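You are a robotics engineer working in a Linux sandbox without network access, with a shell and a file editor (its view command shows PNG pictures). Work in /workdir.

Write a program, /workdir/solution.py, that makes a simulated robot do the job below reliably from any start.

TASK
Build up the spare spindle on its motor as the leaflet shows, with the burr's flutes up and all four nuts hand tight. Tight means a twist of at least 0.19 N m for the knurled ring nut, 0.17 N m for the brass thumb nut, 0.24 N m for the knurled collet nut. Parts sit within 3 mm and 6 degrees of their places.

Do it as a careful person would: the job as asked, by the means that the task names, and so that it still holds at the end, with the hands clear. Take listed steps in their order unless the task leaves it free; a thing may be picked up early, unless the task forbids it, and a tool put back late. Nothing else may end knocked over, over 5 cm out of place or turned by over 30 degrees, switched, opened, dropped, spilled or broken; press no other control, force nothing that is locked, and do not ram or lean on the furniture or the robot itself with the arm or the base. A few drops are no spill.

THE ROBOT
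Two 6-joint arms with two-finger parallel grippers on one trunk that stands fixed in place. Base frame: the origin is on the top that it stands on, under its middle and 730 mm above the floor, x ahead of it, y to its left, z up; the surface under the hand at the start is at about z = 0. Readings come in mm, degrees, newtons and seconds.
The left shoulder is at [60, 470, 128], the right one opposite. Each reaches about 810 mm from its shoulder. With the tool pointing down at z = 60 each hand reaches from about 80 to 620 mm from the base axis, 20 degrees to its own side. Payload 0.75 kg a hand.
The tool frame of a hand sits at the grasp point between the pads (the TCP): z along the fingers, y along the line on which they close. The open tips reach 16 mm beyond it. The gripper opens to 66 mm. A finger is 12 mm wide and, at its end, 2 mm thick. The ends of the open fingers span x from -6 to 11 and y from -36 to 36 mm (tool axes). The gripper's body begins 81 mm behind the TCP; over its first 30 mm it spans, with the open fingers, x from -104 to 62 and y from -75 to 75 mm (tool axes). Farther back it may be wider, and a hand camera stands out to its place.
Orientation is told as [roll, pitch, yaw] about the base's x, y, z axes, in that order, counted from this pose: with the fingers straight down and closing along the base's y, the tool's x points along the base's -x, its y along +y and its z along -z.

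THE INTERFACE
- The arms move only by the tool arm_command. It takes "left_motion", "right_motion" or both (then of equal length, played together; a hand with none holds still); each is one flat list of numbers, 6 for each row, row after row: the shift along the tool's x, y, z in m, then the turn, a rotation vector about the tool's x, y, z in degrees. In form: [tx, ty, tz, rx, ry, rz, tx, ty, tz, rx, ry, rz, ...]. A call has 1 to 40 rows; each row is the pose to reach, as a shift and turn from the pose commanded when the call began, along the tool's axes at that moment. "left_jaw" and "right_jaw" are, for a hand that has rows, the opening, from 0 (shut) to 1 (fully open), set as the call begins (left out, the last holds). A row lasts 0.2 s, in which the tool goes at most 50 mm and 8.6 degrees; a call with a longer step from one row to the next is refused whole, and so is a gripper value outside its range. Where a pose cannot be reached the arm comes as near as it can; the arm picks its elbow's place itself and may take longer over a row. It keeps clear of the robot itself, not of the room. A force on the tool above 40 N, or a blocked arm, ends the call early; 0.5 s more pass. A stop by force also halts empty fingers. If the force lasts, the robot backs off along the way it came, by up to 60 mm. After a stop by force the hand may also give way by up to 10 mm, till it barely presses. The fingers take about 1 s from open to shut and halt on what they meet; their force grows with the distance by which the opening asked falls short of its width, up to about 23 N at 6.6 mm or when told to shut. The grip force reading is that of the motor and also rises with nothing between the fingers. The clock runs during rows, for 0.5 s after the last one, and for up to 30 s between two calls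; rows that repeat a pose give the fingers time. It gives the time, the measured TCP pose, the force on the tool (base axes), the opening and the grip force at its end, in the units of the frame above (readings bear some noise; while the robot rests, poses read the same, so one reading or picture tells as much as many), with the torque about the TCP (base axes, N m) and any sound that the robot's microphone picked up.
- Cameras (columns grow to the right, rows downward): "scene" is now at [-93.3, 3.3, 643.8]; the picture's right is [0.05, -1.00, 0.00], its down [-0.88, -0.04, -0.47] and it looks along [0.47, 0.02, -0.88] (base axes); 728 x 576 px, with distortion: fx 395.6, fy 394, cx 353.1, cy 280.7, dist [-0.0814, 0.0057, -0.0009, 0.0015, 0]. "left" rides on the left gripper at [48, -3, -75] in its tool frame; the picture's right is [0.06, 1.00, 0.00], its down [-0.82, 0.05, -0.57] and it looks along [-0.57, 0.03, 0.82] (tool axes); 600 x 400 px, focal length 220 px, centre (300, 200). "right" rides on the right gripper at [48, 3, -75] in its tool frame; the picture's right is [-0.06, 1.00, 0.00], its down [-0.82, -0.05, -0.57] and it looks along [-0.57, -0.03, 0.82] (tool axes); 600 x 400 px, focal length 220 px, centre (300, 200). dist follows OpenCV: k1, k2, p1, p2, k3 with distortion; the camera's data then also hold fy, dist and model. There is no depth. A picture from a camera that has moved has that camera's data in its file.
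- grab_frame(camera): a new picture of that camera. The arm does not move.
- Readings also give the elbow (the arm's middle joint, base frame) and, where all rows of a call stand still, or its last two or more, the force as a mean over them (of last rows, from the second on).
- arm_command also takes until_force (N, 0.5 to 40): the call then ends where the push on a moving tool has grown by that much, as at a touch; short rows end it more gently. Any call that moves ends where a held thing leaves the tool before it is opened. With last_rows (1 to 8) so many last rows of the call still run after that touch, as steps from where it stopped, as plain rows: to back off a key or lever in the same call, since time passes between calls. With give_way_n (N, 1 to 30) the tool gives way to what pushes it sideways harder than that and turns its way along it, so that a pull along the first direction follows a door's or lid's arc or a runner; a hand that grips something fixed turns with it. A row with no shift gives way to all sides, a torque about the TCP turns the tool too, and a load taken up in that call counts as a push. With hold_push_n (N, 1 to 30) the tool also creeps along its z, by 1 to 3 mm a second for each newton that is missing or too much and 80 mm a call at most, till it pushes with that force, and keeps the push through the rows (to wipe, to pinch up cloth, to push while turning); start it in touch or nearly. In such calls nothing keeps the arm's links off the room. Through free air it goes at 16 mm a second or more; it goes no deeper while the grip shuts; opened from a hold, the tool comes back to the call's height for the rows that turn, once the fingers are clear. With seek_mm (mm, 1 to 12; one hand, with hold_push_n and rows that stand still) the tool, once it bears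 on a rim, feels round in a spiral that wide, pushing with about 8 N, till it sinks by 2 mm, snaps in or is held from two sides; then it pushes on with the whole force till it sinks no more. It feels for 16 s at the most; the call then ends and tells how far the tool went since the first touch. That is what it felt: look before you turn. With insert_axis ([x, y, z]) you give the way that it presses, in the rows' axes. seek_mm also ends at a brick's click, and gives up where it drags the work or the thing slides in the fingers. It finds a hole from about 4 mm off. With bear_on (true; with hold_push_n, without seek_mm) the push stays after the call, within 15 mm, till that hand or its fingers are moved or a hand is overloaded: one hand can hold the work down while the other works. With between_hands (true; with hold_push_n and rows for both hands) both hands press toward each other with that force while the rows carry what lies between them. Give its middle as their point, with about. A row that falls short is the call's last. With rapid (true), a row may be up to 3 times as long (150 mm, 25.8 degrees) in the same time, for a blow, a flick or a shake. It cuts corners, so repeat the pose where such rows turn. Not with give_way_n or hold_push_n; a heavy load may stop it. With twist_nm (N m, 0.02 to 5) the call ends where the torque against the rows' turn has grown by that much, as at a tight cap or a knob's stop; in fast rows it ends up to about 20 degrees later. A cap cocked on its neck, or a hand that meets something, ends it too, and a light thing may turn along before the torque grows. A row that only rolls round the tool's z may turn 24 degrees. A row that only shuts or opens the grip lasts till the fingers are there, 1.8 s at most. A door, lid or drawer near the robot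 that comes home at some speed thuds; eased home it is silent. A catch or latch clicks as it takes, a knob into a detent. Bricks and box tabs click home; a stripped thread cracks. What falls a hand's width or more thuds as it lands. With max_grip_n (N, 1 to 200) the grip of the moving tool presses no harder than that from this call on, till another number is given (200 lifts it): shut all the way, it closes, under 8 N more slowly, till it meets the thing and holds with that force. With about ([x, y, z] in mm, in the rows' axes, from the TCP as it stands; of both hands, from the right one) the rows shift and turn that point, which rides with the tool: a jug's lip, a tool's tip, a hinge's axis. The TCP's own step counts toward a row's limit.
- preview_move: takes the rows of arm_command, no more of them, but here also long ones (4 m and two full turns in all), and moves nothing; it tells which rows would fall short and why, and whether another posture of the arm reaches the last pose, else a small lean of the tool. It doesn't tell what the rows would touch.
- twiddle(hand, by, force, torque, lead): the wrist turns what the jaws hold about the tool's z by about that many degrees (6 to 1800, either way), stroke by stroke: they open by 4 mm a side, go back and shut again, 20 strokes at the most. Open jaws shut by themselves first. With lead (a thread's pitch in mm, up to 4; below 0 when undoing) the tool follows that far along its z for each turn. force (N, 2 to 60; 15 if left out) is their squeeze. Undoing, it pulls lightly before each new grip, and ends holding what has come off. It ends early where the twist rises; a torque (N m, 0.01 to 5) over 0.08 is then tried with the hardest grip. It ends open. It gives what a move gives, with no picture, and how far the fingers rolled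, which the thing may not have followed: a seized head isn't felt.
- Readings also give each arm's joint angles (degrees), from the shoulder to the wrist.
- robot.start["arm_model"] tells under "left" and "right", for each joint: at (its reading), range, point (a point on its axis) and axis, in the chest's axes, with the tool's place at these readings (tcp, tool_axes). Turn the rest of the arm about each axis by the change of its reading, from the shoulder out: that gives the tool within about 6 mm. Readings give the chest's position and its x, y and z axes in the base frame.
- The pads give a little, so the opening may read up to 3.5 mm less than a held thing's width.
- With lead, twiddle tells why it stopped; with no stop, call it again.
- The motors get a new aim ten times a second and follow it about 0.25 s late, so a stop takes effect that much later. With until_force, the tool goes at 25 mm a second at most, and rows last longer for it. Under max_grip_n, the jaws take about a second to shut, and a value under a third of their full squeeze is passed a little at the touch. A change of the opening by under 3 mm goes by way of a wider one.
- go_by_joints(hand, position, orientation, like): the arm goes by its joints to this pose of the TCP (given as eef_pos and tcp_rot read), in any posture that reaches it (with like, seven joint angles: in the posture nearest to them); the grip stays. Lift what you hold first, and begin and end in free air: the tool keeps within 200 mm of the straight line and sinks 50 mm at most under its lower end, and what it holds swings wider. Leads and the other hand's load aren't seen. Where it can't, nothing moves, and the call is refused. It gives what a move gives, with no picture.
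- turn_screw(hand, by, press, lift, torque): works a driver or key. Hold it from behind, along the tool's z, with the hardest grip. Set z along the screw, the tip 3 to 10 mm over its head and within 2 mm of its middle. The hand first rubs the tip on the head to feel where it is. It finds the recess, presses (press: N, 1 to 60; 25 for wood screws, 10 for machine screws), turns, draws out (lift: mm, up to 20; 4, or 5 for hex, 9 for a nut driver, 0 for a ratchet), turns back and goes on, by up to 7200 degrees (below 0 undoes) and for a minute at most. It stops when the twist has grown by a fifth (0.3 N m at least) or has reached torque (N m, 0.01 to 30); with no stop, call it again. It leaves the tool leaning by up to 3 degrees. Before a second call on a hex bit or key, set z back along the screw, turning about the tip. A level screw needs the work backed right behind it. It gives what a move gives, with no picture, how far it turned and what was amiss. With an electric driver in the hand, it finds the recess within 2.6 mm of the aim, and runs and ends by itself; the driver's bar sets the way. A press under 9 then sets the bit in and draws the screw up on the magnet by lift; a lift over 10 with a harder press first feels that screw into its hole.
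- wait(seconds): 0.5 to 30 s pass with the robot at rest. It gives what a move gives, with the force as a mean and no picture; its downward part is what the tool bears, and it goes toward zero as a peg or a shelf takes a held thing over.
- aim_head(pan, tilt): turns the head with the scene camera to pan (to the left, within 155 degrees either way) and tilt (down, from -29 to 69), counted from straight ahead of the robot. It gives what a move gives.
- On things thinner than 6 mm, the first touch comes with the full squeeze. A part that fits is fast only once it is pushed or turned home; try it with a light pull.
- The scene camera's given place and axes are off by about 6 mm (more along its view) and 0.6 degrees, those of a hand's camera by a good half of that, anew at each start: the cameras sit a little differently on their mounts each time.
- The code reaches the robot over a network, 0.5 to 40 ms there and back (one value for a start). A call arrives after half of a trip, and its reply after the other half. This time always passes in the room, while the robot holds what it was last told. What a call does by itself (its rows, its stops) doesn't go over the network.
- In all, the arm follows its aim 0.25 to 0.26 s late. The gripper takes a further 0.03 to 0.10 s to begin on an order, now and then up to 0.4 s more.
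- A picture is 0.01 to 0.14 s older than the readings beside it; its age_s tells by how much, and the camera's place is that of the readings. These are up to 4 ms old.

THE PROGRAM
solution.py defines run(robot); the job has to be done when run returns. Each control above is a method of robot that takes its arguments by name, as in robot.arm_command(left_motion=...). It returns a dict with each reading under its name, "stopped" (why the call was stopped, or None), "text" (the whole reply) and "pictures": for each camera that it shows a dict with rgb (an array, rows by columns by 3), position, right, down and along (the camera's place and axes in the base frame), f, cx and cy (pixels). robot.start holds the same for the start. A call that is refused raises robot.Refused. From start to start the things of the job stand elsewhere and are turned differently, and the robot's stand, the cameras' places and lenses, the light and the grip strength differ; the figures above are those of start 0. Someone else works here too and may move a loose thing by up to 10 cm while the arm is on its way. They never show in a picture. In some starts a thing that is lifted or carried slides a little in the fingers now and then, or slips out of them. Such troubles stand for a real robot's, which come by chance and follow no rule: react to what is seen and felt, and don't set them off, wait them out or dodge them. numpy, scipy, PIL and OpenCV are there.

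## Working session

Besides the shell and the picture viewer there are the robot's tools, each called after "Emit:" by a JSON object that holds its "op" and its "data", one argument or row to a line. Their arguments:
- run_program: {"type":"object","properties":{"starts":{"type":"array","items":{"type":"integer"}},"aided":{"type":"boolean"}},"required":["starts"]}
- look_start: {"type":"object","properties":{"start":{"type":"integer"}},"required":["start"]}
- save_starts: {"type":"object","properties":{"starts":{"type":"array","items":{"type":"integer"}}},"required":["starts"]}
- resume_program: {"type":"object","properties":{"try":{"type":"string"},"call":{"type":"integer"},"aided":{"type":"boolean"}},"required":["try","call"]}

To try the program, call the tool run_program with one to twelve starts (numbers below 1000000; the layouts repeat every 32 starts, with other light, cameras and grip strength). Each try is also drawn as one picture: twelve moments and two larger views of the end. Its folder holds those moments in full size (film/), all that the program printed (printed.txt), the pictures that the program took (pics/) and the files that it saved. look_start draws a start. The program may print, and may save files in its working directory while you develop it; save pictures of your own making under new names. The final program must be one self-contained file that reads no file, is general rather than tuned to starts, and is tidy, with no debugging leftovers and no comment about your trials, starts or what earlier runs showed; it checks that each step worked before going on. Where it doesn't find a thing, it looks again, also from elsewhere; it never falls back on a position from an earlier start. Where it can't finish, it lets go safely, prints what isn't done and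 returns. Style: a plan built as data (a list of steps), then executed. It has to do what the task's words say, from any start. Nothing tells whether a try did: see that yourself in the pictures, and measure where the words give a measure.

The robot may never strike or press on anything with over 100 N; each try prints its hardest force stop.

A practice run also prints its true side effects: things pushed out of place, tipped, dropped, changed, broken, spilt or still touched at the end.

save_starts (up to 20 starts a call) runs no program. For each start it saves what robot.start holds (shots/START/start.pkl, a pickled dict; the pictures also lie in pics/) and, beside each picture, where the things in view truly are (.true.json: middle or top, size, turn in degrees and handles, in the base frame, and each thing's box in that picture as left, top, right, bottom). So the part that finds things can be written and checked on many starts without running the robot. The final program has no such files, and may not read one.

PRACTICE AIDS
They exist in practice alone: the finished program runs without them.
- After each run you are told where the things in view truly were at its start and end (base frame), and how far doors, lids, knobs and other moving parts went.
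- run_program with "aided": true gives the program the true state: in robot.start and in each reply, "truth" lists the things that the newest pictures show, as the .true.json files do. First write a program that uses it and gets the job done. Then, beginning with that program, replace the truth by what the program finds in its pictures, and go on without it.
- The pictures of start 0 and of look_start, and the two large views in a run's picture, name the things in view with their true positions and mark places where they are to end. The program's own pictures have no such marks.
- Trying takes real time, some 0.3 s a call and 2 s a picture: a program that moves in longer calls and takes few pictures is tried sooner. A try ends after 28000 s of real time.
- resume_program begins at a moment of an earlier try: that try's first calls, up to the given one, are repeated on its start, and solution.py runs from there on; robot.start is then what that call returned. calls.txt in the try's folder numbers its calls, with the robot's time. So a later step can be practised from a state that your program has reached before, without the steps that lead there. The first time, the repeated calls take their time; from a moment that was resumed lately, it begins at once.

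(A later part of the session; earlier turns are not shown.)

View /tmp/m.png

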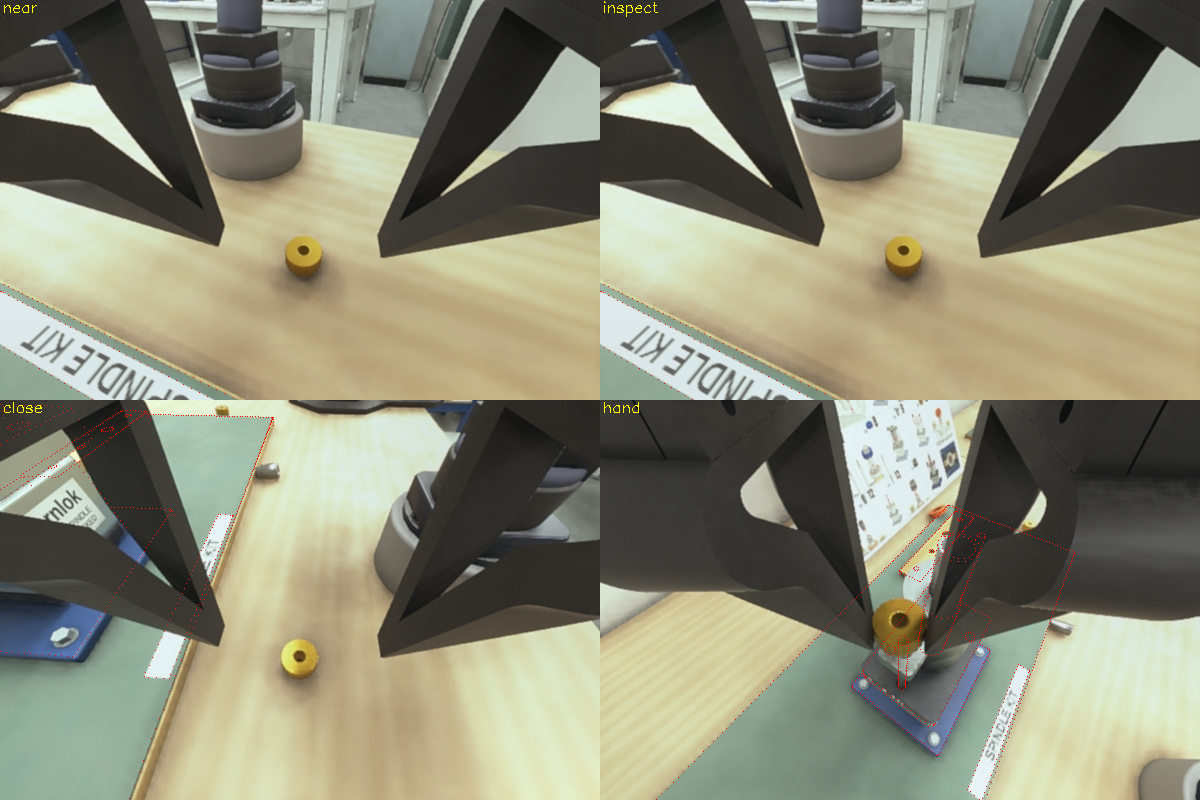

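```bash
cd /workdir; wc -l dev/*.py
```

```text
   101 dev/a_geom.py
   222 dev/b_shape.py
    17 dev/build.py
   181 dev/c_view.py
   360 dev/d_arm.py
    10 dev/data.py
    84 dev/devtools.py
   112 dev/e_parts.py
    14 dev/edit.py
    70 dev/exp_seq.py
   145 dev/f_plan.py
    20 dev/findtest.py
    15 dev/fittest.py
   227 dev/g_find.py
   219 dev/h_grip.py
   224 dev/i_bench.py
   379 dev/j_work.py
    43 dev/k_main.py
    77 dev/kin0.py
    48 dev/plantest.py
    17 dev/replay.py
    22 dev/resid.py
    51 dev/shapefit.py
     8 dev/truth.py
    21 dev/why.py
  2687 total
```

```bash
cd /workdir; cat dev/i_bench.py
```

```text
from h_grip import *

# ---------------------------------------------------------------- the bench

RESTS = {"left": np.array([-12.0, -35.0, 112.0, 0.0, 100.0, 0.0]), "right": np.array([12.0, -35.0, 112.0, 0.0, 100.0, 0.0])}
GAZES = ((3, 55), (3, 65), (20, 50), (-15, 50))

# Views that cover the bench: (point looked at, azimuth, lean, distance).
SURVEY = {
    "left": (((0, 130, MAT), -65, -5, 330), ((-130, 200, 0), -100, -10, 260), ((40, 350, 0), -25, -10, 270),
             ((180, 220, 0), -35, 0, 250), ((150, 20, MAT), -75, 10, 250)),
    "right": (((0, -130, MAT), 65, -5, 330), ((-130, -190, 0), 100, -10, 250), ((10, -340, 0), 30, -10, 250),
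              ((120, -230, MAT), 60, -10, 240), ((130, -60, MAT), 75, 10, 250))}
# The points on its own side that a hand looks at from close by when something is missing.
SWEEP = ((-110, 10), (-130, 160), (-110, 310), (20, 340), (150, 300), (20, 170), (150, 150), (150, 10))
CONVINCING = 22           # a score that no stray edges reach from close by


class Bench:
    """The robot, and what it knows of the things before it. Poses are told on the board, from the motor's place."""

    def __init__(self, robot):
        self.robot = robot
        self.motor, self.board = Body(MOTOR, np.eye(4)), Body(KIT_BOARD, np.eye(4))
        self.motor_doubt = None                   # a covariance, once the motor has been pushed from its place
        self.leaflet, self.parts = [], []
        self.views, self.unclear = [], []         # pictures since a part was last moved, and what they leave open
        motor = next((T for gaze in GAZES if (T := find_motor(head_view(robot, gaze))) is not None), None)
        if motor is None:
            raise Trouble("the motor is not in sight")
        stand = inv(pose(rz(heading(motor[:3, 0])), (*motor[:2, 3], 0)))
        self.fixtures = fixtures(stand)
        self.arms = {hand: Arm(robot, hand, stand) for hand in HANDS}

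    def now(self): return max(arm.reply['time'] for arm in self.arms.values()), self.robot.n  # dev
    def bodies(self, *but):
        return [self.motor, self.board] + self.fixtures + self.leaflet + [part for part in self.parts if part not in but]

    def covers(self):
        """What may hide a loose part, other than loose parts."""
        return [self.motor, self.board] + self.fixtures[1:] + self.leaflet

    def built(self):
        return [self.motor] + [part for part in self.parts if part.fitted]

    def loose(self, kind=None):
        return [part for part in self.parts if not part.fitted and kind in (None, part.kind)]

    def forget(self, part):
        self.parts.remove(part)
        self.views, self.unclear = [], [part]

    # -- moving

    def go(self, arm, goal):
        """Takes an arm to a posture, with the other one out of its way."""
        if goal is not RESTS[arm.hand]:
            self.rest(arm)
        path = route(arm, goal, self.bodies(), 22 if len(arm.sights) > 1 else 50)
        arm.sag *= 0.4
        stopped = arm.follow(path + path[-1:] * 2, None if arm.load else JAW)
        if stopped:
            raise Trouble(f"the {arm.hand} arm was stopped on its way: {stopped}")

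    def rest(self, *but):
        for arm in self.arms.values():
            if arm not in but and np.abs(arm.q - RESTS[arm.hand]).max() > 8:
                self.go(arm, RESTS[arm.hand])

    # -- looking

    def look(self, arm, between_fingers=False):
        """A picture from a hand, placed by the motor and the board in it."""
        view = arm.snap()
        covers = self.parts + ([Body(arm.load.shape, arm.tool @ arm.load.T)] if arm.load else [])
        if len(arm.sights) > 5 and norm(view.eye - self.motor.middle) < 300:
            self.follow_motor(view, covers)
        arm.sight(view, Body(Group(self.board, self.motor), np.eye(4)), covers)
        if between_fingers:
            view.unmask()
        view.discount([self.motor, self.board] + self.leaflet[:1], covers)
        return view

    def follow_motor(self, view, covers):
        """Notes it when the motor has been pushed about on the board, and then goes on refining its place."""
        spread = spread_about(spread_of(1.5, 1.5, 1.5, 0.3, 0.3, 0.3), view.camera)
        board = fit(self.board, [view], spread, covers + [self.motor], (5, 4, 3, 2, 1.5), spacing=4)
        if board.share < 0.75 or board.count < 90:
            return
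        motor, pushed = Body(MOTOR, board.T @ self.motor.T), spread_of(5, 5, 0.1, 0.02, 0.02, 3)
        steps = np.array([(x, y, 0, 0, 0, a) for x in range(-9, 10) for y in range(-9, 10) for a in range(-4, 5)])
        start = nudged(motor.T, steps[edge_scores(motor, [view], steps, covers, 5)[0].argmax()])
        found = fit(motor, [view], pushed, covers, (3, 2, 1.5), start, 4)
        still = fit(motor, [view], spread_of(0.3, 0.3, 0.3, 0.05, 0.05, 0.1), covers, (2, 1.5), spacing=4)
        if found.count < 60 or found.share < 0.45:
            return
        if found.share > still.share + 0.22:
            self.motor_doubt = pushed
        if self.motor_doubt is not None:
            self.motor_doubt = np.linalg.inv(np.linalg.inv(self.motor_doubt) + 0.1 * found.sharpness)
            x, y, *_, yaw = self.motor_doubt @ (0.1 * found.sharpness) @ between(motor.T, found.T)
            move = self.motor.T @ pose(rz(yaw), (x, y, 0)) @ inv(self.motor.T)
            for body in self.built():
                body.T = move @ body.T
            log('  MOTOR', between(np.eye(4), self.motor.T)[[0, 1, 5]], round(still.share, 2), round(found.share, 2), found.count)  # dev

    def look_over(self, gaze):
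        """Adds a picture from the head."""
        self.rest()
        view = head_view(self.robot, gaze)
        if (motor := find_motor(view)) is not None:
            view.camera = inv(motor) @ view.camera
            if not self.leaflet and (foot := find_leaflet(view)) is not None:
                self.leaflet = [Body(SHEET, foot @ SHEET_LEAN), Body(SHEET_FOOT, foot)]
            view.discount([self.motor, self.board] + self.leaflet[:1])
            self.views.append(view)
            keep(view, 'head')  # dev

    def look_at(self, arm, target, azimuth, lean, distance, margin=24.0, but=()):
        """Adds a picture from a hand; none if the hand cannot get there."""
        goal = viewpoint(arm, np.array(target, float), self.bodies(*but), azimuth, lean, distance, margin if arm.sights else 70)
        if goal is None:
            return []
        self.go(arm, goal)
        self.views.append(self.look(arm))
        keep(self.views[-1], 'survey' if distance > 235 else 'near', at=target)  # dev
        return self.views[-1:]

    def nearer_arm(self, point):
        return min(self.arms.values(), key=lambda arm: norm(point - arm.root[:3, 3]))

    def survey(self, swerve=0):
        for hand in HANDS:
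            for target, azimuth, lean, distance in SURVEY[hand]:
                self.look_at(self.arms[hand], target, azimuth + swerve, lean, distance, 30)

    def sweep(self, arm, swerve):
        side = np.sign(arm.root[1, 3])
        for x, y in SWEEP:
            target = np.array([x, side * y, MAT])
            self.look_at(arm, target, heading(target - arm.root[:3, 3]) + side * swerve, 10, 190, 40)

    def note_parts(self):
        found, self.unclear = search(self.views, self.covers(), self.parts)
        self.parts += found
        log('  found', [(p.kind.name[-8:], p.middle.round().tolist(), round(p.tilt), round(p.share, 2)) for p in found], 'unclear', [(p.kind.name[-8:], p.middle.round().tolist(), round(p.score)) for p in self.unclear])  # dev

    def take_stock(self):
        """Finds the leaflet and the parts."""
        for gaze in GAZES:
            if not self.leaflet:
                self.look_over(gaze)
        self.survey()
        self.note_parts()
        for kind in KINDS:
            with contextlib.suppress(Hopeless):
                self.seek(kind, kind.count, (0,))

    def seek(self, kind, count, swerves=(0, -40)):
        """Looks further and further afield until so many loose parts of a kind are known."""
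        def enough():
            self.note_parts()
            guesses = []
            for guess in self.unclear:
                if guess.kind is kind and all(norm(guess.middle - other.middle) > 20 for other in guesses):
                    guesses.append(guess)
            for guess in guesses[:3]:
                if len(self.loose(kind)) < count and not any(guess.meets(part) for part in self.parts):
                    self.inspect(guess)
            return len(self.loose(kind)) >= count

        if len(self.loose(kind)) >= count:
            return
        for last in [part for part in self.unclear if part.kind is kind and not self.views]:
            arm = self.nearer_arm(last.middle)
            self.look_at(arm, last.middle, heading(last.middle - arm.root[:3, 3]), -10, 300)
            if enough():
                return
        for gaze, swerve in zip(GAZES, swerves):
            if swerve or len(self.views) < 8:
                self.views = []
                self.look_over(gaze)
                self.survey(swerve)
                self.parts = [part for part in self.parts if part.fitted]
            if enough():
                return
            for hand in reversed(HANDS):
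                self.sweep(self.arms[hand], 35 + 1.5 * swerve)
                if enough():
                    return
        raise Hopeless(f"the {kind.name} is nowhere to be seen")

    def inspect(self, part):
        """Looks closely at a part, from two sides unless it plainly stands upright; None if it isn't there."""
        arm, views, found = self.nearer_arm(part.middle), [], part
        azimuth, covers = heading(part.middle - arm.root[:3, 3]), self.covers() + [p for p in self.parts if p is not part]
        kinds = next(kinds for _, _, kinds in CLUES if part.kind in kinds)
        kinds = [kind for kind in kinds if kind is part.kind or sum(p.kind is kind for p in self.parts) < kind.count]
        for swerve, lean in ((0, 25), (80, 0), (-80, 0)):
            views += self.look_at(arm, found.middle, azimuth + swerve, lean, 115 + 1.5 * part.shape.radius, but=[part])
            if views:
                found = max((locate(kind, views, part.middle[:2], 8, covers) for kind in kinds), key=lambda p: p.score)
                log('  inspect', found.kind.name, found.middle, round(angle(found.T[:3, 2], UP)), found.flat, round(found.share, 2), round(found.score), true(self, found.kind, found.middle))  # dev
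                keep(views[-1], 'inspect', bodies=[(found.kind.name, found.T)])  # dev
                plain = found.flat and found.tilt < 3 and (found.kind.either_way or found.score > 2 * CONVINCING)
                if found.share > SURE and found.score > CONVINCING and (plain or len(views) > 1) or found.score < 2:
                    break
        if found.share < 0.45 or found.score < CONVINCING:
            if part in self.parts:
                self.forget(part)
            return None
        self.parts = [other for other in self.parts if other is not part] + [found]
        return found

    def fetchable(self, kind, xy):
        """A loose part of this kind, just seen from close by; of two, the one that lies to the side of xy."""
        self.seek(kind, 1)
        part = max(self.loose(kind), key=lambda part: part.middle[1] * np.sign(xy[1] + 0.5) + 1000 * (part.middle[2] > FLANGE))
        if part.middle[2] > FLANGE:
            return part
        found = self.inspect(part)
        if found is None or found.kind is not kind:
            raise Lost(f"the {kind.name} is not where it was")
        return found
```

```bash
cd /workdir; cat dev/j_work.py; cat dev/k_main.py
```

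```text
from i_bench import *

# ---------------------------------------------------------------- handling parts

STROKE = 130.0            # the wrist rolls so far to either side when it turns a nut
PADS = shift(0, 0, TIP - 4)
WRIST_FRICTION = 0.05     # at most so much of a twist that is read never reaches the nut, in N m


@dataclass
class Thread:
    pitch: float
    home: float               # the height of the nut's foot when it is tight
    twist: float              # the least that counts as tight, in N m
    clear: float              # by which the fingertips stay above the nut's foot
    at_once: bool = False     # the nut is held from above and turned before it is let go


@dataclass
class Step:
    kind: Kind
    place: Place
    thread: Thread = None

    @property
    def leans(self):
        return {0: 0.0} if self.thread and self.thread.at_once else EASY_LEANS

    def is_seated(self, part):
        return part is not None and part.T[2, 3] < self.place.seat + 2.3 and part.tilt < 6


def fit_held(view, tool, load, covers, ledges=()):
    """The pose of a held part, which may have slid or pivoted between the pads, and the share of its edges found.

    If it stands on one of the ledges, that tells its distance better than the picture does.
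    """
    body, into = Body(load.shape, tool @ load.T), inv(load.T) @ PADS
    slides, options = np.array([(x, 0, z) for x in range(-4, 5) for z in range(-8, 9)], float), []
    for pivot in range(-32, 33, 4):
        held = Body(load.shape, tool @ PADS @ pose(ry(pivot)) @ inv(into))
        steps = slides @ (inv(tool) @ held.T)[:3, :3]
        scores = evidence(held, [view], covers, np.c_[steps, 0 * steps])
        scores = scores - abs(scores.max()) * (0.02 * norm(slides, axis=1) + 0.01 * abs(pivot))
        options.append((scores.max(), held.T @ shift(*steps[scores.argmax()])))
    fits = []
    for start, favour in ((body.T, 0.05), (max(options, key=lambda option: option[0])[1], 0.0)):
        x, _, z, _, pivot, _ = np.abs(between(PADS, inv(tool) @ start @ into))
        spread = spread_about(spread_of(0.5 + x / 2, 0.3, 0.7 + z / 2, 0.8, 1.5 + pivot, 1), into)
        found = fit(body, [view], spread, covers, (3, 3, 2, 1.5, 1.5), start, 2)
        fits.append((found.share + favour, found, spread))
    log('   fits', *[(between(PADS, inv(tool) @ f.T @ into).round(1).tolist(), round(f.share, 2)) for _, f, _ in fits], round(view.share, 2))  # dev
    _, found, spread = max(fits, key=lambda entry: entry[0])
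    T = found.T
    for ledge in ledges:
        if abs(T[2, 3] - ledge) < 6:
            doubt, rate = np.linalg.inv(0.3 * found.sharpness + np.linalg.inv(4 * spread)), np.r_[T[2, :3], 0, 0, 0]
            T = nudged(T, doubt @ rate * (ledge - 0.3 - T[2, 3]) / (rate @ doubt @ rate + 0.6 ** 2))
    return T, found.share


def seen_in_place(view, step, covers, least):
    """The part as a picture shows it at its place, on its seat or caught above it; None if it isn't there."""
    place, options = step.place, []
    seats = np.linspace(step.thread.home if step.thread else place.seat, place.seat, 3 if step.thread else 1)
    for z in np.r_[seats, np.arange(place.seat + 4, place.top + 5, 6)]:
        spread = spread_of(0.75, 0.75, 1.25, 2, 2, 1.5) * (1 if z in seats else 6)
        found = fit(Body(step.kind.shape, place.pose(0, z)), [view], spread, covers, (4, 3, 2, 1.5, 1.5), spacing=2)
        options.append((found.share * (found.count > 15) + 0.1 * (z in seats), found.T))
    share, T = max(options, key=lambda option: option[0])
    log('  sits', round(options[0][0], 2), round(share, 2), T[:3, 3], round(angle(T[:3, 2], UP), 1))  # dev
    keep(view, 'after', bodies=[(step.kind.name, T)])  # dev
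    return Part(step.kind, T, flat=False) if share > least else None


class Fitter(Bench):
    """Takes the parts and fits them."""

    def carry_out(self, step):
        """Does one step, over again where something goes amiss, until the part is seen in its place."""
        step, tried, troubles = replace(step, place=replace(step.place, base=self.motor)), [], []
        log('==', step.kind.name, self.now())  # dev
        while len(troubles) < 10:
            try:
                offered = any(grip.place is step.place for grip in tried)
                part = offered and self.look_again(step) or self.put_on(step, tried)
                if step.thread:
                    part = self.do_up(step, part)
                part.T, part.fitted = step.place.pose(0, step.thread and step.thread.home), True
                return
            except Trouble as trouble:
                log('  TROUBLE', trouble, self.now())  # dev
                troubles.append(trouble)
                self.recover()
                if sum(isinstance(other, Hopeless) for other in troubles) > 1:
                    break
        raise Trouble(f"the {step.kind.name} could not be fitted ({troubles[-1]})")

    def put_on(self, step, tried):
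        """Seats a part, by way of the bench where it first has to be taken another way round."""
        for _ in range(6):
            part, shunned = self.fetchable(step.kind, step.place.at), [grip.take for grip in tried]
            grip = plan_grip(part, step.place, step.leans, self.arms.values(), self.bodies(part), shunned)
            if grip is None:
                part, grip = self.make_room(part, shunned)
            log('  grip', part.kind.name, grip.arm.hand, round(grip.cost, 1), 'lean', round(angle(grip.hold[:3, 2], -UP)), grip.hold[:3, 3], 'to', np.round(grip.place.at), round(grip.place.stance[2, 2]), grip.arm.joints(grip.take).round(), grip.arm.joints(grip.place.pose(grip.spin) @ inv(grip.hold)).round())  # dev
            tried.append(grip)
            self.take(part, grip)
            part = self.lower(grip.arm, grip.place, grip.spin)
            if grip.place is step.place and step.thread and step.thread.at_once and step.is_seated(part):
                return part
            self.let_go(grip.arm, part)
            if grip.place is step.place:
                return self.confirm(grip.arm, step, part)
        raise Trouble(f"the {step.kind.name} cannot be taken the right way round")

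    def make_room(self, part, shunned):
        """The nearest loose neighbour of a part that cannot be taken, and a grip that brings it to a free spot."""
        for other in sorted(self.loose(), key=lambda other: norm(other.middle - part.middle)):
            if other is not part and norm(other.middle - part.middle) < 130 and (other := self.inspect(other)):
                places = self.parking(other.kind, self.bodies(other))
                if grip := choose_grip(other, places, self.arms.values(), self.bodies(other), ALL_LEANS | WIDE_LEANS, shunned):
                    return other, grip
        raise Hopeless(f"there is no way to take the {part.kind.name}")

    def parking(self, kind, bodies):
        places = standing_places(kind, self.arms.values(), bodies)
        for side in lying_places(kind, self.arms.values(), bodies) if kind is not SHIELD else ():
            side.cost = -3 if kind is BURR else 3
            places.append(side)
        return places

    # -- checking

    def confirm(self, arm, step, part):
        """Looks whether a part that has just been let go sits in its place; gives it as it is seen."""
        seen = seen_in_place(self.look(arm), step, self.built(), 0.53)
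        log('      ', true(self, part.kind, part.middle), self.now())  # dev
        self.forget(part)
        if seen is None:
            raise Lost(f"the {part.kind.name} is not on the motor")
        self.parts.append(seen)
        if not step.is_seated(seen):
            raise Trouble(f"the {part.kind.name} does not sit right")
        return seen

    def look_again(self, step):
        """After a mishap: the part, if it sits in its place all the same."""
        there = Part(step.kind, step.place.pose())
        for arm in sorted(self.arms.values(), key=lambda arm: norm(there.middle - arm.root[:3, 3])):
            noted = [part for part in self.loose(step.kind) if norm((part.middle - there.middle)[:2]) < 15]
            for view in self.look_at(arm, there.middle, heading(there.middle - arm.root[:3, 3]), 30, 160, but=noted):
                seen = seen_in_place(view, step, self.built(), 0.55 if noted else 0.73)
                log('      ', true(self, there.kind, there.middle), self.now())  # dev
                self.parts = [part for part in self.parts if part not in noted] + [seen] * (seen is not None)
                return seen if step.is_seated(seen) else None
        return None

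    # -- after a mishap

    def recover(self):
        """Brings the hands back to a known state: empty, open and in free air."""
        for arm in self.arms.values():
            with contextlib.suppress(Trouble):
                if arm.load and arm.gap < arm.load.kind.width - 6:
                    arm.load = None
                if arm.load:
                    self.put_aside(arm)
                elif arm.jaw < JAW:
                    self.withdraw(arm)

    def put_aside(self, arm):
        kind = arm.load.kind
        self.lift(arm)
        way = best_put(arm, kind, arm.load.T, self.parking(kind, self.bodies()), Obstacles(self.bodies()))
        self.let_go(arm, self.lower(arm, *way[1:]) if way else Part(kind, arm.tool @ arm.load.T))

    def stand_clear(self):
        with contextlib.suppress(Trouble, self.robot.Refused):
            self.recover()
            self.rest()

    # -- taking

    def take(self, part, grip):
        arm, kind = grip.arm, part.kind
        self.go(arm, arm.joints(grip.take @ shift(z=-BACK_OFF)))
        view = self.look(arm)
        seen = refined(Part(kind, part.T, part.flat), [view], self.built(), 1.2, 2.0)
        log('  close', round(view.share, 2), between(part.T, seen.T), round(seen.share, 2), true(self, kind, part.middle))  # dev
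        keep(view, 'close', bodies=[(kind.name, seen.T)])  # dev
        if seen.share < 0.38:
            self.forget(part)
            raise Lost(f"the {kind.name} is not where it was")
        turned = swing(part.T[:3, 2], seen.T[:3, 2]) if kind.round else seen.T[:3, :3] @ part.T[:3, :3].T
        take = shift(*seen.middle) @ pose(turned) @ shift(*-part.middle) @ grip.take
        part.T = seen.T
        if arm.glide(take @ shift(z=-9), jaw=grip.opening) or arm.glide(take, 4):
            raise Trouble(f"the hand met something on its way to the {kind.name}")
        arm.settle(take, 0.9, 2)
        log('  at', between(take, arm.tool), arm.force)  # dev
        arm.set_jaw(0, 2)
        log('  shut', arm.gap, between(take, arm.tool))  # dev
        if not arm.grips(kind):
            arm.set_jaw(grip.opening, 2)
            raise Trouble(f"the {kind.name} is not between the fingers")
        self.forget(part)
        arm.load = Part(kind, inv(arm.tool) @ take @ grip.hold)
        arm.load.T[1, 3] = grip.hold[1, 3]
        self.lift(arm)

    def lift(self, arm):
        """Draws the held part straight up, off the bench or off the motor."""
        foot = (arm.tool @ arm.load.T)[:3, 3]
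        top = max(carry(body.T, body.shape.high)[2] for body in self.built())
        rise = top + 8 - foot[2] if norm(foot[:2] - self.motor.T[:2, 3]) < 8 else 0 if foot[2] > SHAFT_TOP else LIFT
        while rise > 0 and joint_room(arm.rough_joints(shift(z=rise) @ arm.tool)) < 0:
            rise -= 3
        if rise > 0:
            arm.glide(shift(z=rise) @ arm.tool, 7)

    # -- putting

    def measure_held(self, arm, ledges=()):
        """Finds anew how the hand holds its part."""
        load = arm.load
        view = self.look(arm, between_fingers=load.kind.round)
        tool = view.camera @ inv(arm.mount)
        T, share = fit_held(view, tool, load, self.built(), ledges)
        log('   held foot', T[:3, 3], 'mid', carry(T, load.shape.middle), round(angle(T[:3, 2], UP), 1), true(self, load.kind, T[:3, 3]))  # dev
        keep(view, 'hand', bodies=[(load.kind.name, T)], prior=load.T, tool=tool)  # dev
        if share < 0.25 and not arm.grips(load.kind):
            arm.load = None
            raise Lost(f"the {load.kind.name} is not in the fingers")
        load.T = inv(tool) @ T

    def lower(self, arm, place, spin):
        """Brings the held part over a place and down to its seat, or as far as it goes; tells where it is."""
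        load, planned = arm.load, arm.load.T
        self.go(arm, arm.joints(place.pose(spin, place.top + 18) @ inv(load.T)))
        self.measure_held(arm)
        if norm(between(planned, load.T)) > 6:
            way = best_put(arm, load.kind, load.T, [place], Obstacles(self.bodies()))
            if way is None and place.ledges:
                raise Trouble(f"the {load.kind.name} has slid in the fingers")
            if way and abs(wrap(way[2] - spin)) > 12:
                spin = way[2]
            self.go(arm, arm.joints(place.pose(spin, place.top + 18) @ inv(load.T)))
            self.measure_held(arm)
        arm.glide(place.pose(spin, place.top + 11) @ inv(load.T), 5)
        slim = load.kind.width < 25
        for attempt in itertools.count():
            z = self.feel_down(arm, place, spin)
            if z < place.seat + 2.2 or z < min(place.ledges, default=np.inf) - 6 and (slim or z < place.seat + 9 or attempt > 1):
                break
            if attempt > 3 and z < place.top - 6:
                break
            if attempt > 3:
                raise Trouble(f"the {load.kind.name} does not go into its place")
            self.measure_held(arm, place.ledges if slim else ())
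            z = (arm.tool @ load.T)[2, 3]
            if z < place.seat + 1.5:
                break
            arm.glide(place.pose(spin, z + 4) @ inv(load.T), 3, free=False)
            arm.steer(carry(load.T, (0, 0, place.guide)), carry(place.pose(spin), (0, 0, place.guide))[:2])
            log('   peck', round((arm.tool @ load.T)[2, 3], 1))  # dev
        return Part(load.kind, arm.tool @ load.T)

    @staticmethod
    def feel_down(arm, place, spin):
        """Sinks the held part, in short steps wherever it may catch, till it bears on something; tells at what height."""
        guide, xy = carry(arm.load.T, (0, 0, place.guide)), carry(place.pose(spin), (0, 0, place.guide))[:2]
        z, stalls = (arm.tool @ arm.load.T)[2, 3], 0.0
        for _ in range(120):
            ledge = max([ledge for ledge in place.ledges if ledge < z + 4] + [place.seat])
            if z > ledge + 14 and not stalls:
                arm.glide(place.pose(spin, ledge + 9) @ inv(arm.load.T), 5, free=False, until_force=8)
            else:
                depth = np.clip(z - place.seat + 1, 1.6, 2.5) + 1.5 * (stalls > 0)
                arm.glide(shift(z=-depth) @ arm.steered(guide, xy), free=z > place.top + 5)
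            before, z = z, (arm.tool @ arm.load.T)[2, 3]
            log('   down', round(before - z, 1), carry(arm.tool, guide)[:2] - xy, round(z, 1), arm.force, round(angle((arm.tool @ arm.load.T)[:3, 2], UP), 1))  # dev
            stalls = stalls + (1 if arm.presses else 0.4) if before - z < 0.5 else 0
            if stalls > (0.9 if z < place.seat + 1.5 else 1.9) or z < place.seat - 4:
                break
        return z

    def let_go(self, arm, part):
        arm.load = None
        self.parts.append(part)
        arm.set_jaw(opening_for(part.kind), 2)
        self.withdraw(arm)

    def withdraw(self, arm):
        """Backs the empty hand away and opens it."""
        if arm.jaw == 0:
            arm.set_jaw(arm.gap + 8, 2)
        arm.glide(way_out(arm, arm.tool, 2 * round(arm.gap / 2), self.bodies()), 7, free=False)
        arm.set_jaw(JAW, 2)

    # -- nuts

    def do_up(self, step, nut):
        """Turns a seated nut down till it is tight; gives it as it is seen then."""
        thread = step.thread
        if arm := next((arm for arm in self.arms.values() if arm.load), None):
            arm.load = None
            self.parts.append(nut)
        else:
            arm = self.reach_for_nut(step, nut)
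        tight = self.screw(arm, step, nut)
        arm.set_jaw(nut.kind.width + 7)
        arm.roll(-arm.q[5])
        self.withdraw(arm)
        nut = self.confirm(arm, step, nut)
        if not tight or nut.T[2, 3] > thread.home + 2.3:
            raise Trouble(f"the {nut.kind.name} does not get tight")
        return nut

    def reach_for_nut(self, step, nut):
        """Brings the open hand that reaches best round a nut, pointing straight down."""
        def round_it(arm):
            at = step.place.pose(0, nut.T[2, 3] + step.thread.clear + TIP)[:3, 3]
            return facing(heading(at - arm.root[:3, 3]), 0, at)

        arm = min(self.arms.values(), key=lambda arm: strain(arm, round_it(arm)))
        self.go(arm, arm.joints(way_out(arm, round_it(arm), nut.kind.width + 12, self.bodies())))
        self.look(arm)
        arm.set_jaw(nut.kind.width + 12)
        if arm.glide(round_it(arm), 6):
            raise Trouble(f"the hand met something on its way to the {nut.kind.name}")
        return arm

    def screw(self, arm, step, nut):
        """Turns a nut on, stroke by stroke, with the hand that stands round it; tells whether it got tight."""
        thread, slips, borne = step.thread, [], 0.0
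        wanted = 1.3 * thread.twist + WRIST_FRICTION
        for stroke in range(round(180 * (step.place.seat - thread.home) / thread.pitch / STROKE) + 10):
            if stroke or arm.jaw or angle(arm.tool[:3, 2], -UP) > 3:
                self.take_nut(arm, nut, step.place.pose(0, nut.T[2, 3] + thread.clear + TIP)[:3, 3])
            began, slipped = arm.q[5], False
            if borne > 0.15 or arm.roll(STROKE - began, twist_nm=0.1):
                borne, slipped = self.tighten(arm, wanted)
            nut.T = step.place.pose(0, max(thread.home, nut.T[2, 3] - thread.pitch * (arm.q[5] - began) / 360))
            slips += [borne] * slipped
            log('  roll', round(arm.q[5] - began), round(nut.T[2, 3], 1), carry(arm.tool, (0, 0, TIP)) - nut.T[:3, 3], arm.gap, arm.force, arm.twist, round(borne, 2), slipped)  # dev
            if borne > wanted or len(slips) > 2 and max(slips) > thread.twist + WRIST_FRICTION:
                return True
        return False

    def take_nut(self, arm, nut, at):
        """Opens the jaws, rolls the wrist back, sets the tool upright at a point on the nut's axis and grips again."""
        arm.set_jaw(nut.kind.width + 7)
        arm.roll(-STROKE - arm.q[5])
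        for _ in range(3):
            upright = pose(swing(arm.tool[:3, 2], -UP) @ arm.tool[:3, :3], at)
            if norm(between(upright, arm.tool)[2:5]) > 1.5:
                arm.glide(upright)
        arm.steer(PADS[:3, 3], at[:2], 0.5, 3)
        arm.set_jaw(0)
        if not arm.grips(nut.kind):
            self.forget(nut)
            raise Lost(f"the {nut.kind.name} is not between the fingers")

    @staticmethod
    def tighten(arm, wanted):
        """Turns on in small steps till the nut bears the twist wanted, proves loose yet, or slips in the pads.

        Tells the most that it bore, and whether it slipped.
        """
        felt, borne, began = [0.0], 0.0, carry(arm.tool, PADS[:3, 3])
        while arm.q[5] < HIGHEST[5] - 10 and borne <= wanted and (len(felt) < 4 or max(felt[-2:]) > 0.09):
            arm.roll(np.clip(60 * (wanted - felt[-1]), 4, 10), rests=3)
            felt.append(arm.twist)
            borne = max(borne, min(felt[-1], felt[-2] + 0.03))
            log('    more', round(arm.q[5], 1), arm.twist, arm.gap, round(norm((carry(arm.tool, PADS[:3, 3]) - began)[:2]), 1))  # dev
            if borne > 0.15 and (norm((carry(arm.tool, PADS[:3, 3]) - began)[:2]) > 1.5 or felt[-1] < borne - 0.07):
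                return borne, True
        return borne, False
from j_work import *

# ---------------------------------------------------------------- the job

ON_SHAFT = (SHAFT_TOP, SHAFT_STEP)
EITHER_END = range(0, 360, 180)
THUMB_THREAD = Thread(pitch=1.0, home=180, twist=0.17, clear=5, at_once=True)

PLAN = [
    Step(DOWEL, Place(DOWEL_HOLES[0], 82, (FLANGE,))),
    Step(DOWEL, Place(DOWEL_HOLES[1], 82, (FLANGE,))),
    Step(SHIELD, Place((0, 0), FLANGE, (SHAFT_TOP, STUD_TOP, SHAFT_STEP, 112), turns=EITHER_END)),
    Step(BEARING, Place((0, 0), 116, ON_SHAFT)),
    Step(SPACER, Place((0, 0), 128, ON_SHAFT)),
    Step(BEARING, Place((0, 0), 144, ON_SHAFT)),
    Step(RING_NUT, Place((0, 0), 161, ON_SHAFT), Thread(pitch=1.5, home=156, twist=0.19, clear=4)),
    Step(HOUSING, Place((0, 0), 104, (SHAFT_TOP, 156, 148, 128, 116), guide=30, turns=EITHER_END)),
    Step(THUMB_NUT, Place(STUDS[0], 186, (STUD_TOP,)), THUMB_THREAD),
    Step(THUMB_NUT, Place(STUDS[1], 186, (STUD_TOP,)), THUMB_THREAD),
    Step(DUST_RING, Place((0, 0), 180, (SHAFT_TOP,))),
    Step(COLLET, Place((0, 0), 201.8, (SHAFT_TOP,))),
    Step(BURR, Place((0, 0), 200.8, (228.5,))),
    Step(COLLET_NUT, Place((0, 0), 212.5, (263, 243, SHAFT_TOP), guide=20),
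         Thread(pitch=1.5, home=207.7, twist=0.24, clear=7)),
]


def run(robot):
    fitter, to_do = None, list(PLAN)
    try:
        fitter = Fitter(robot)
        fitter.take_stock()
        while to_do:
            fitter.carry_out(to_do[0])
            del to_do[0]
    except (Trouble, robot.Refused) as trouble:
        print(f"Stopped: {trouble}.")
    if fitter:
        fitter.stand_clear()
    if to_do:
        print("Not done: " + ", ".join(step.kind.name for step in to_do) + ".")
    else:
        print("The spindle is built up.")
```

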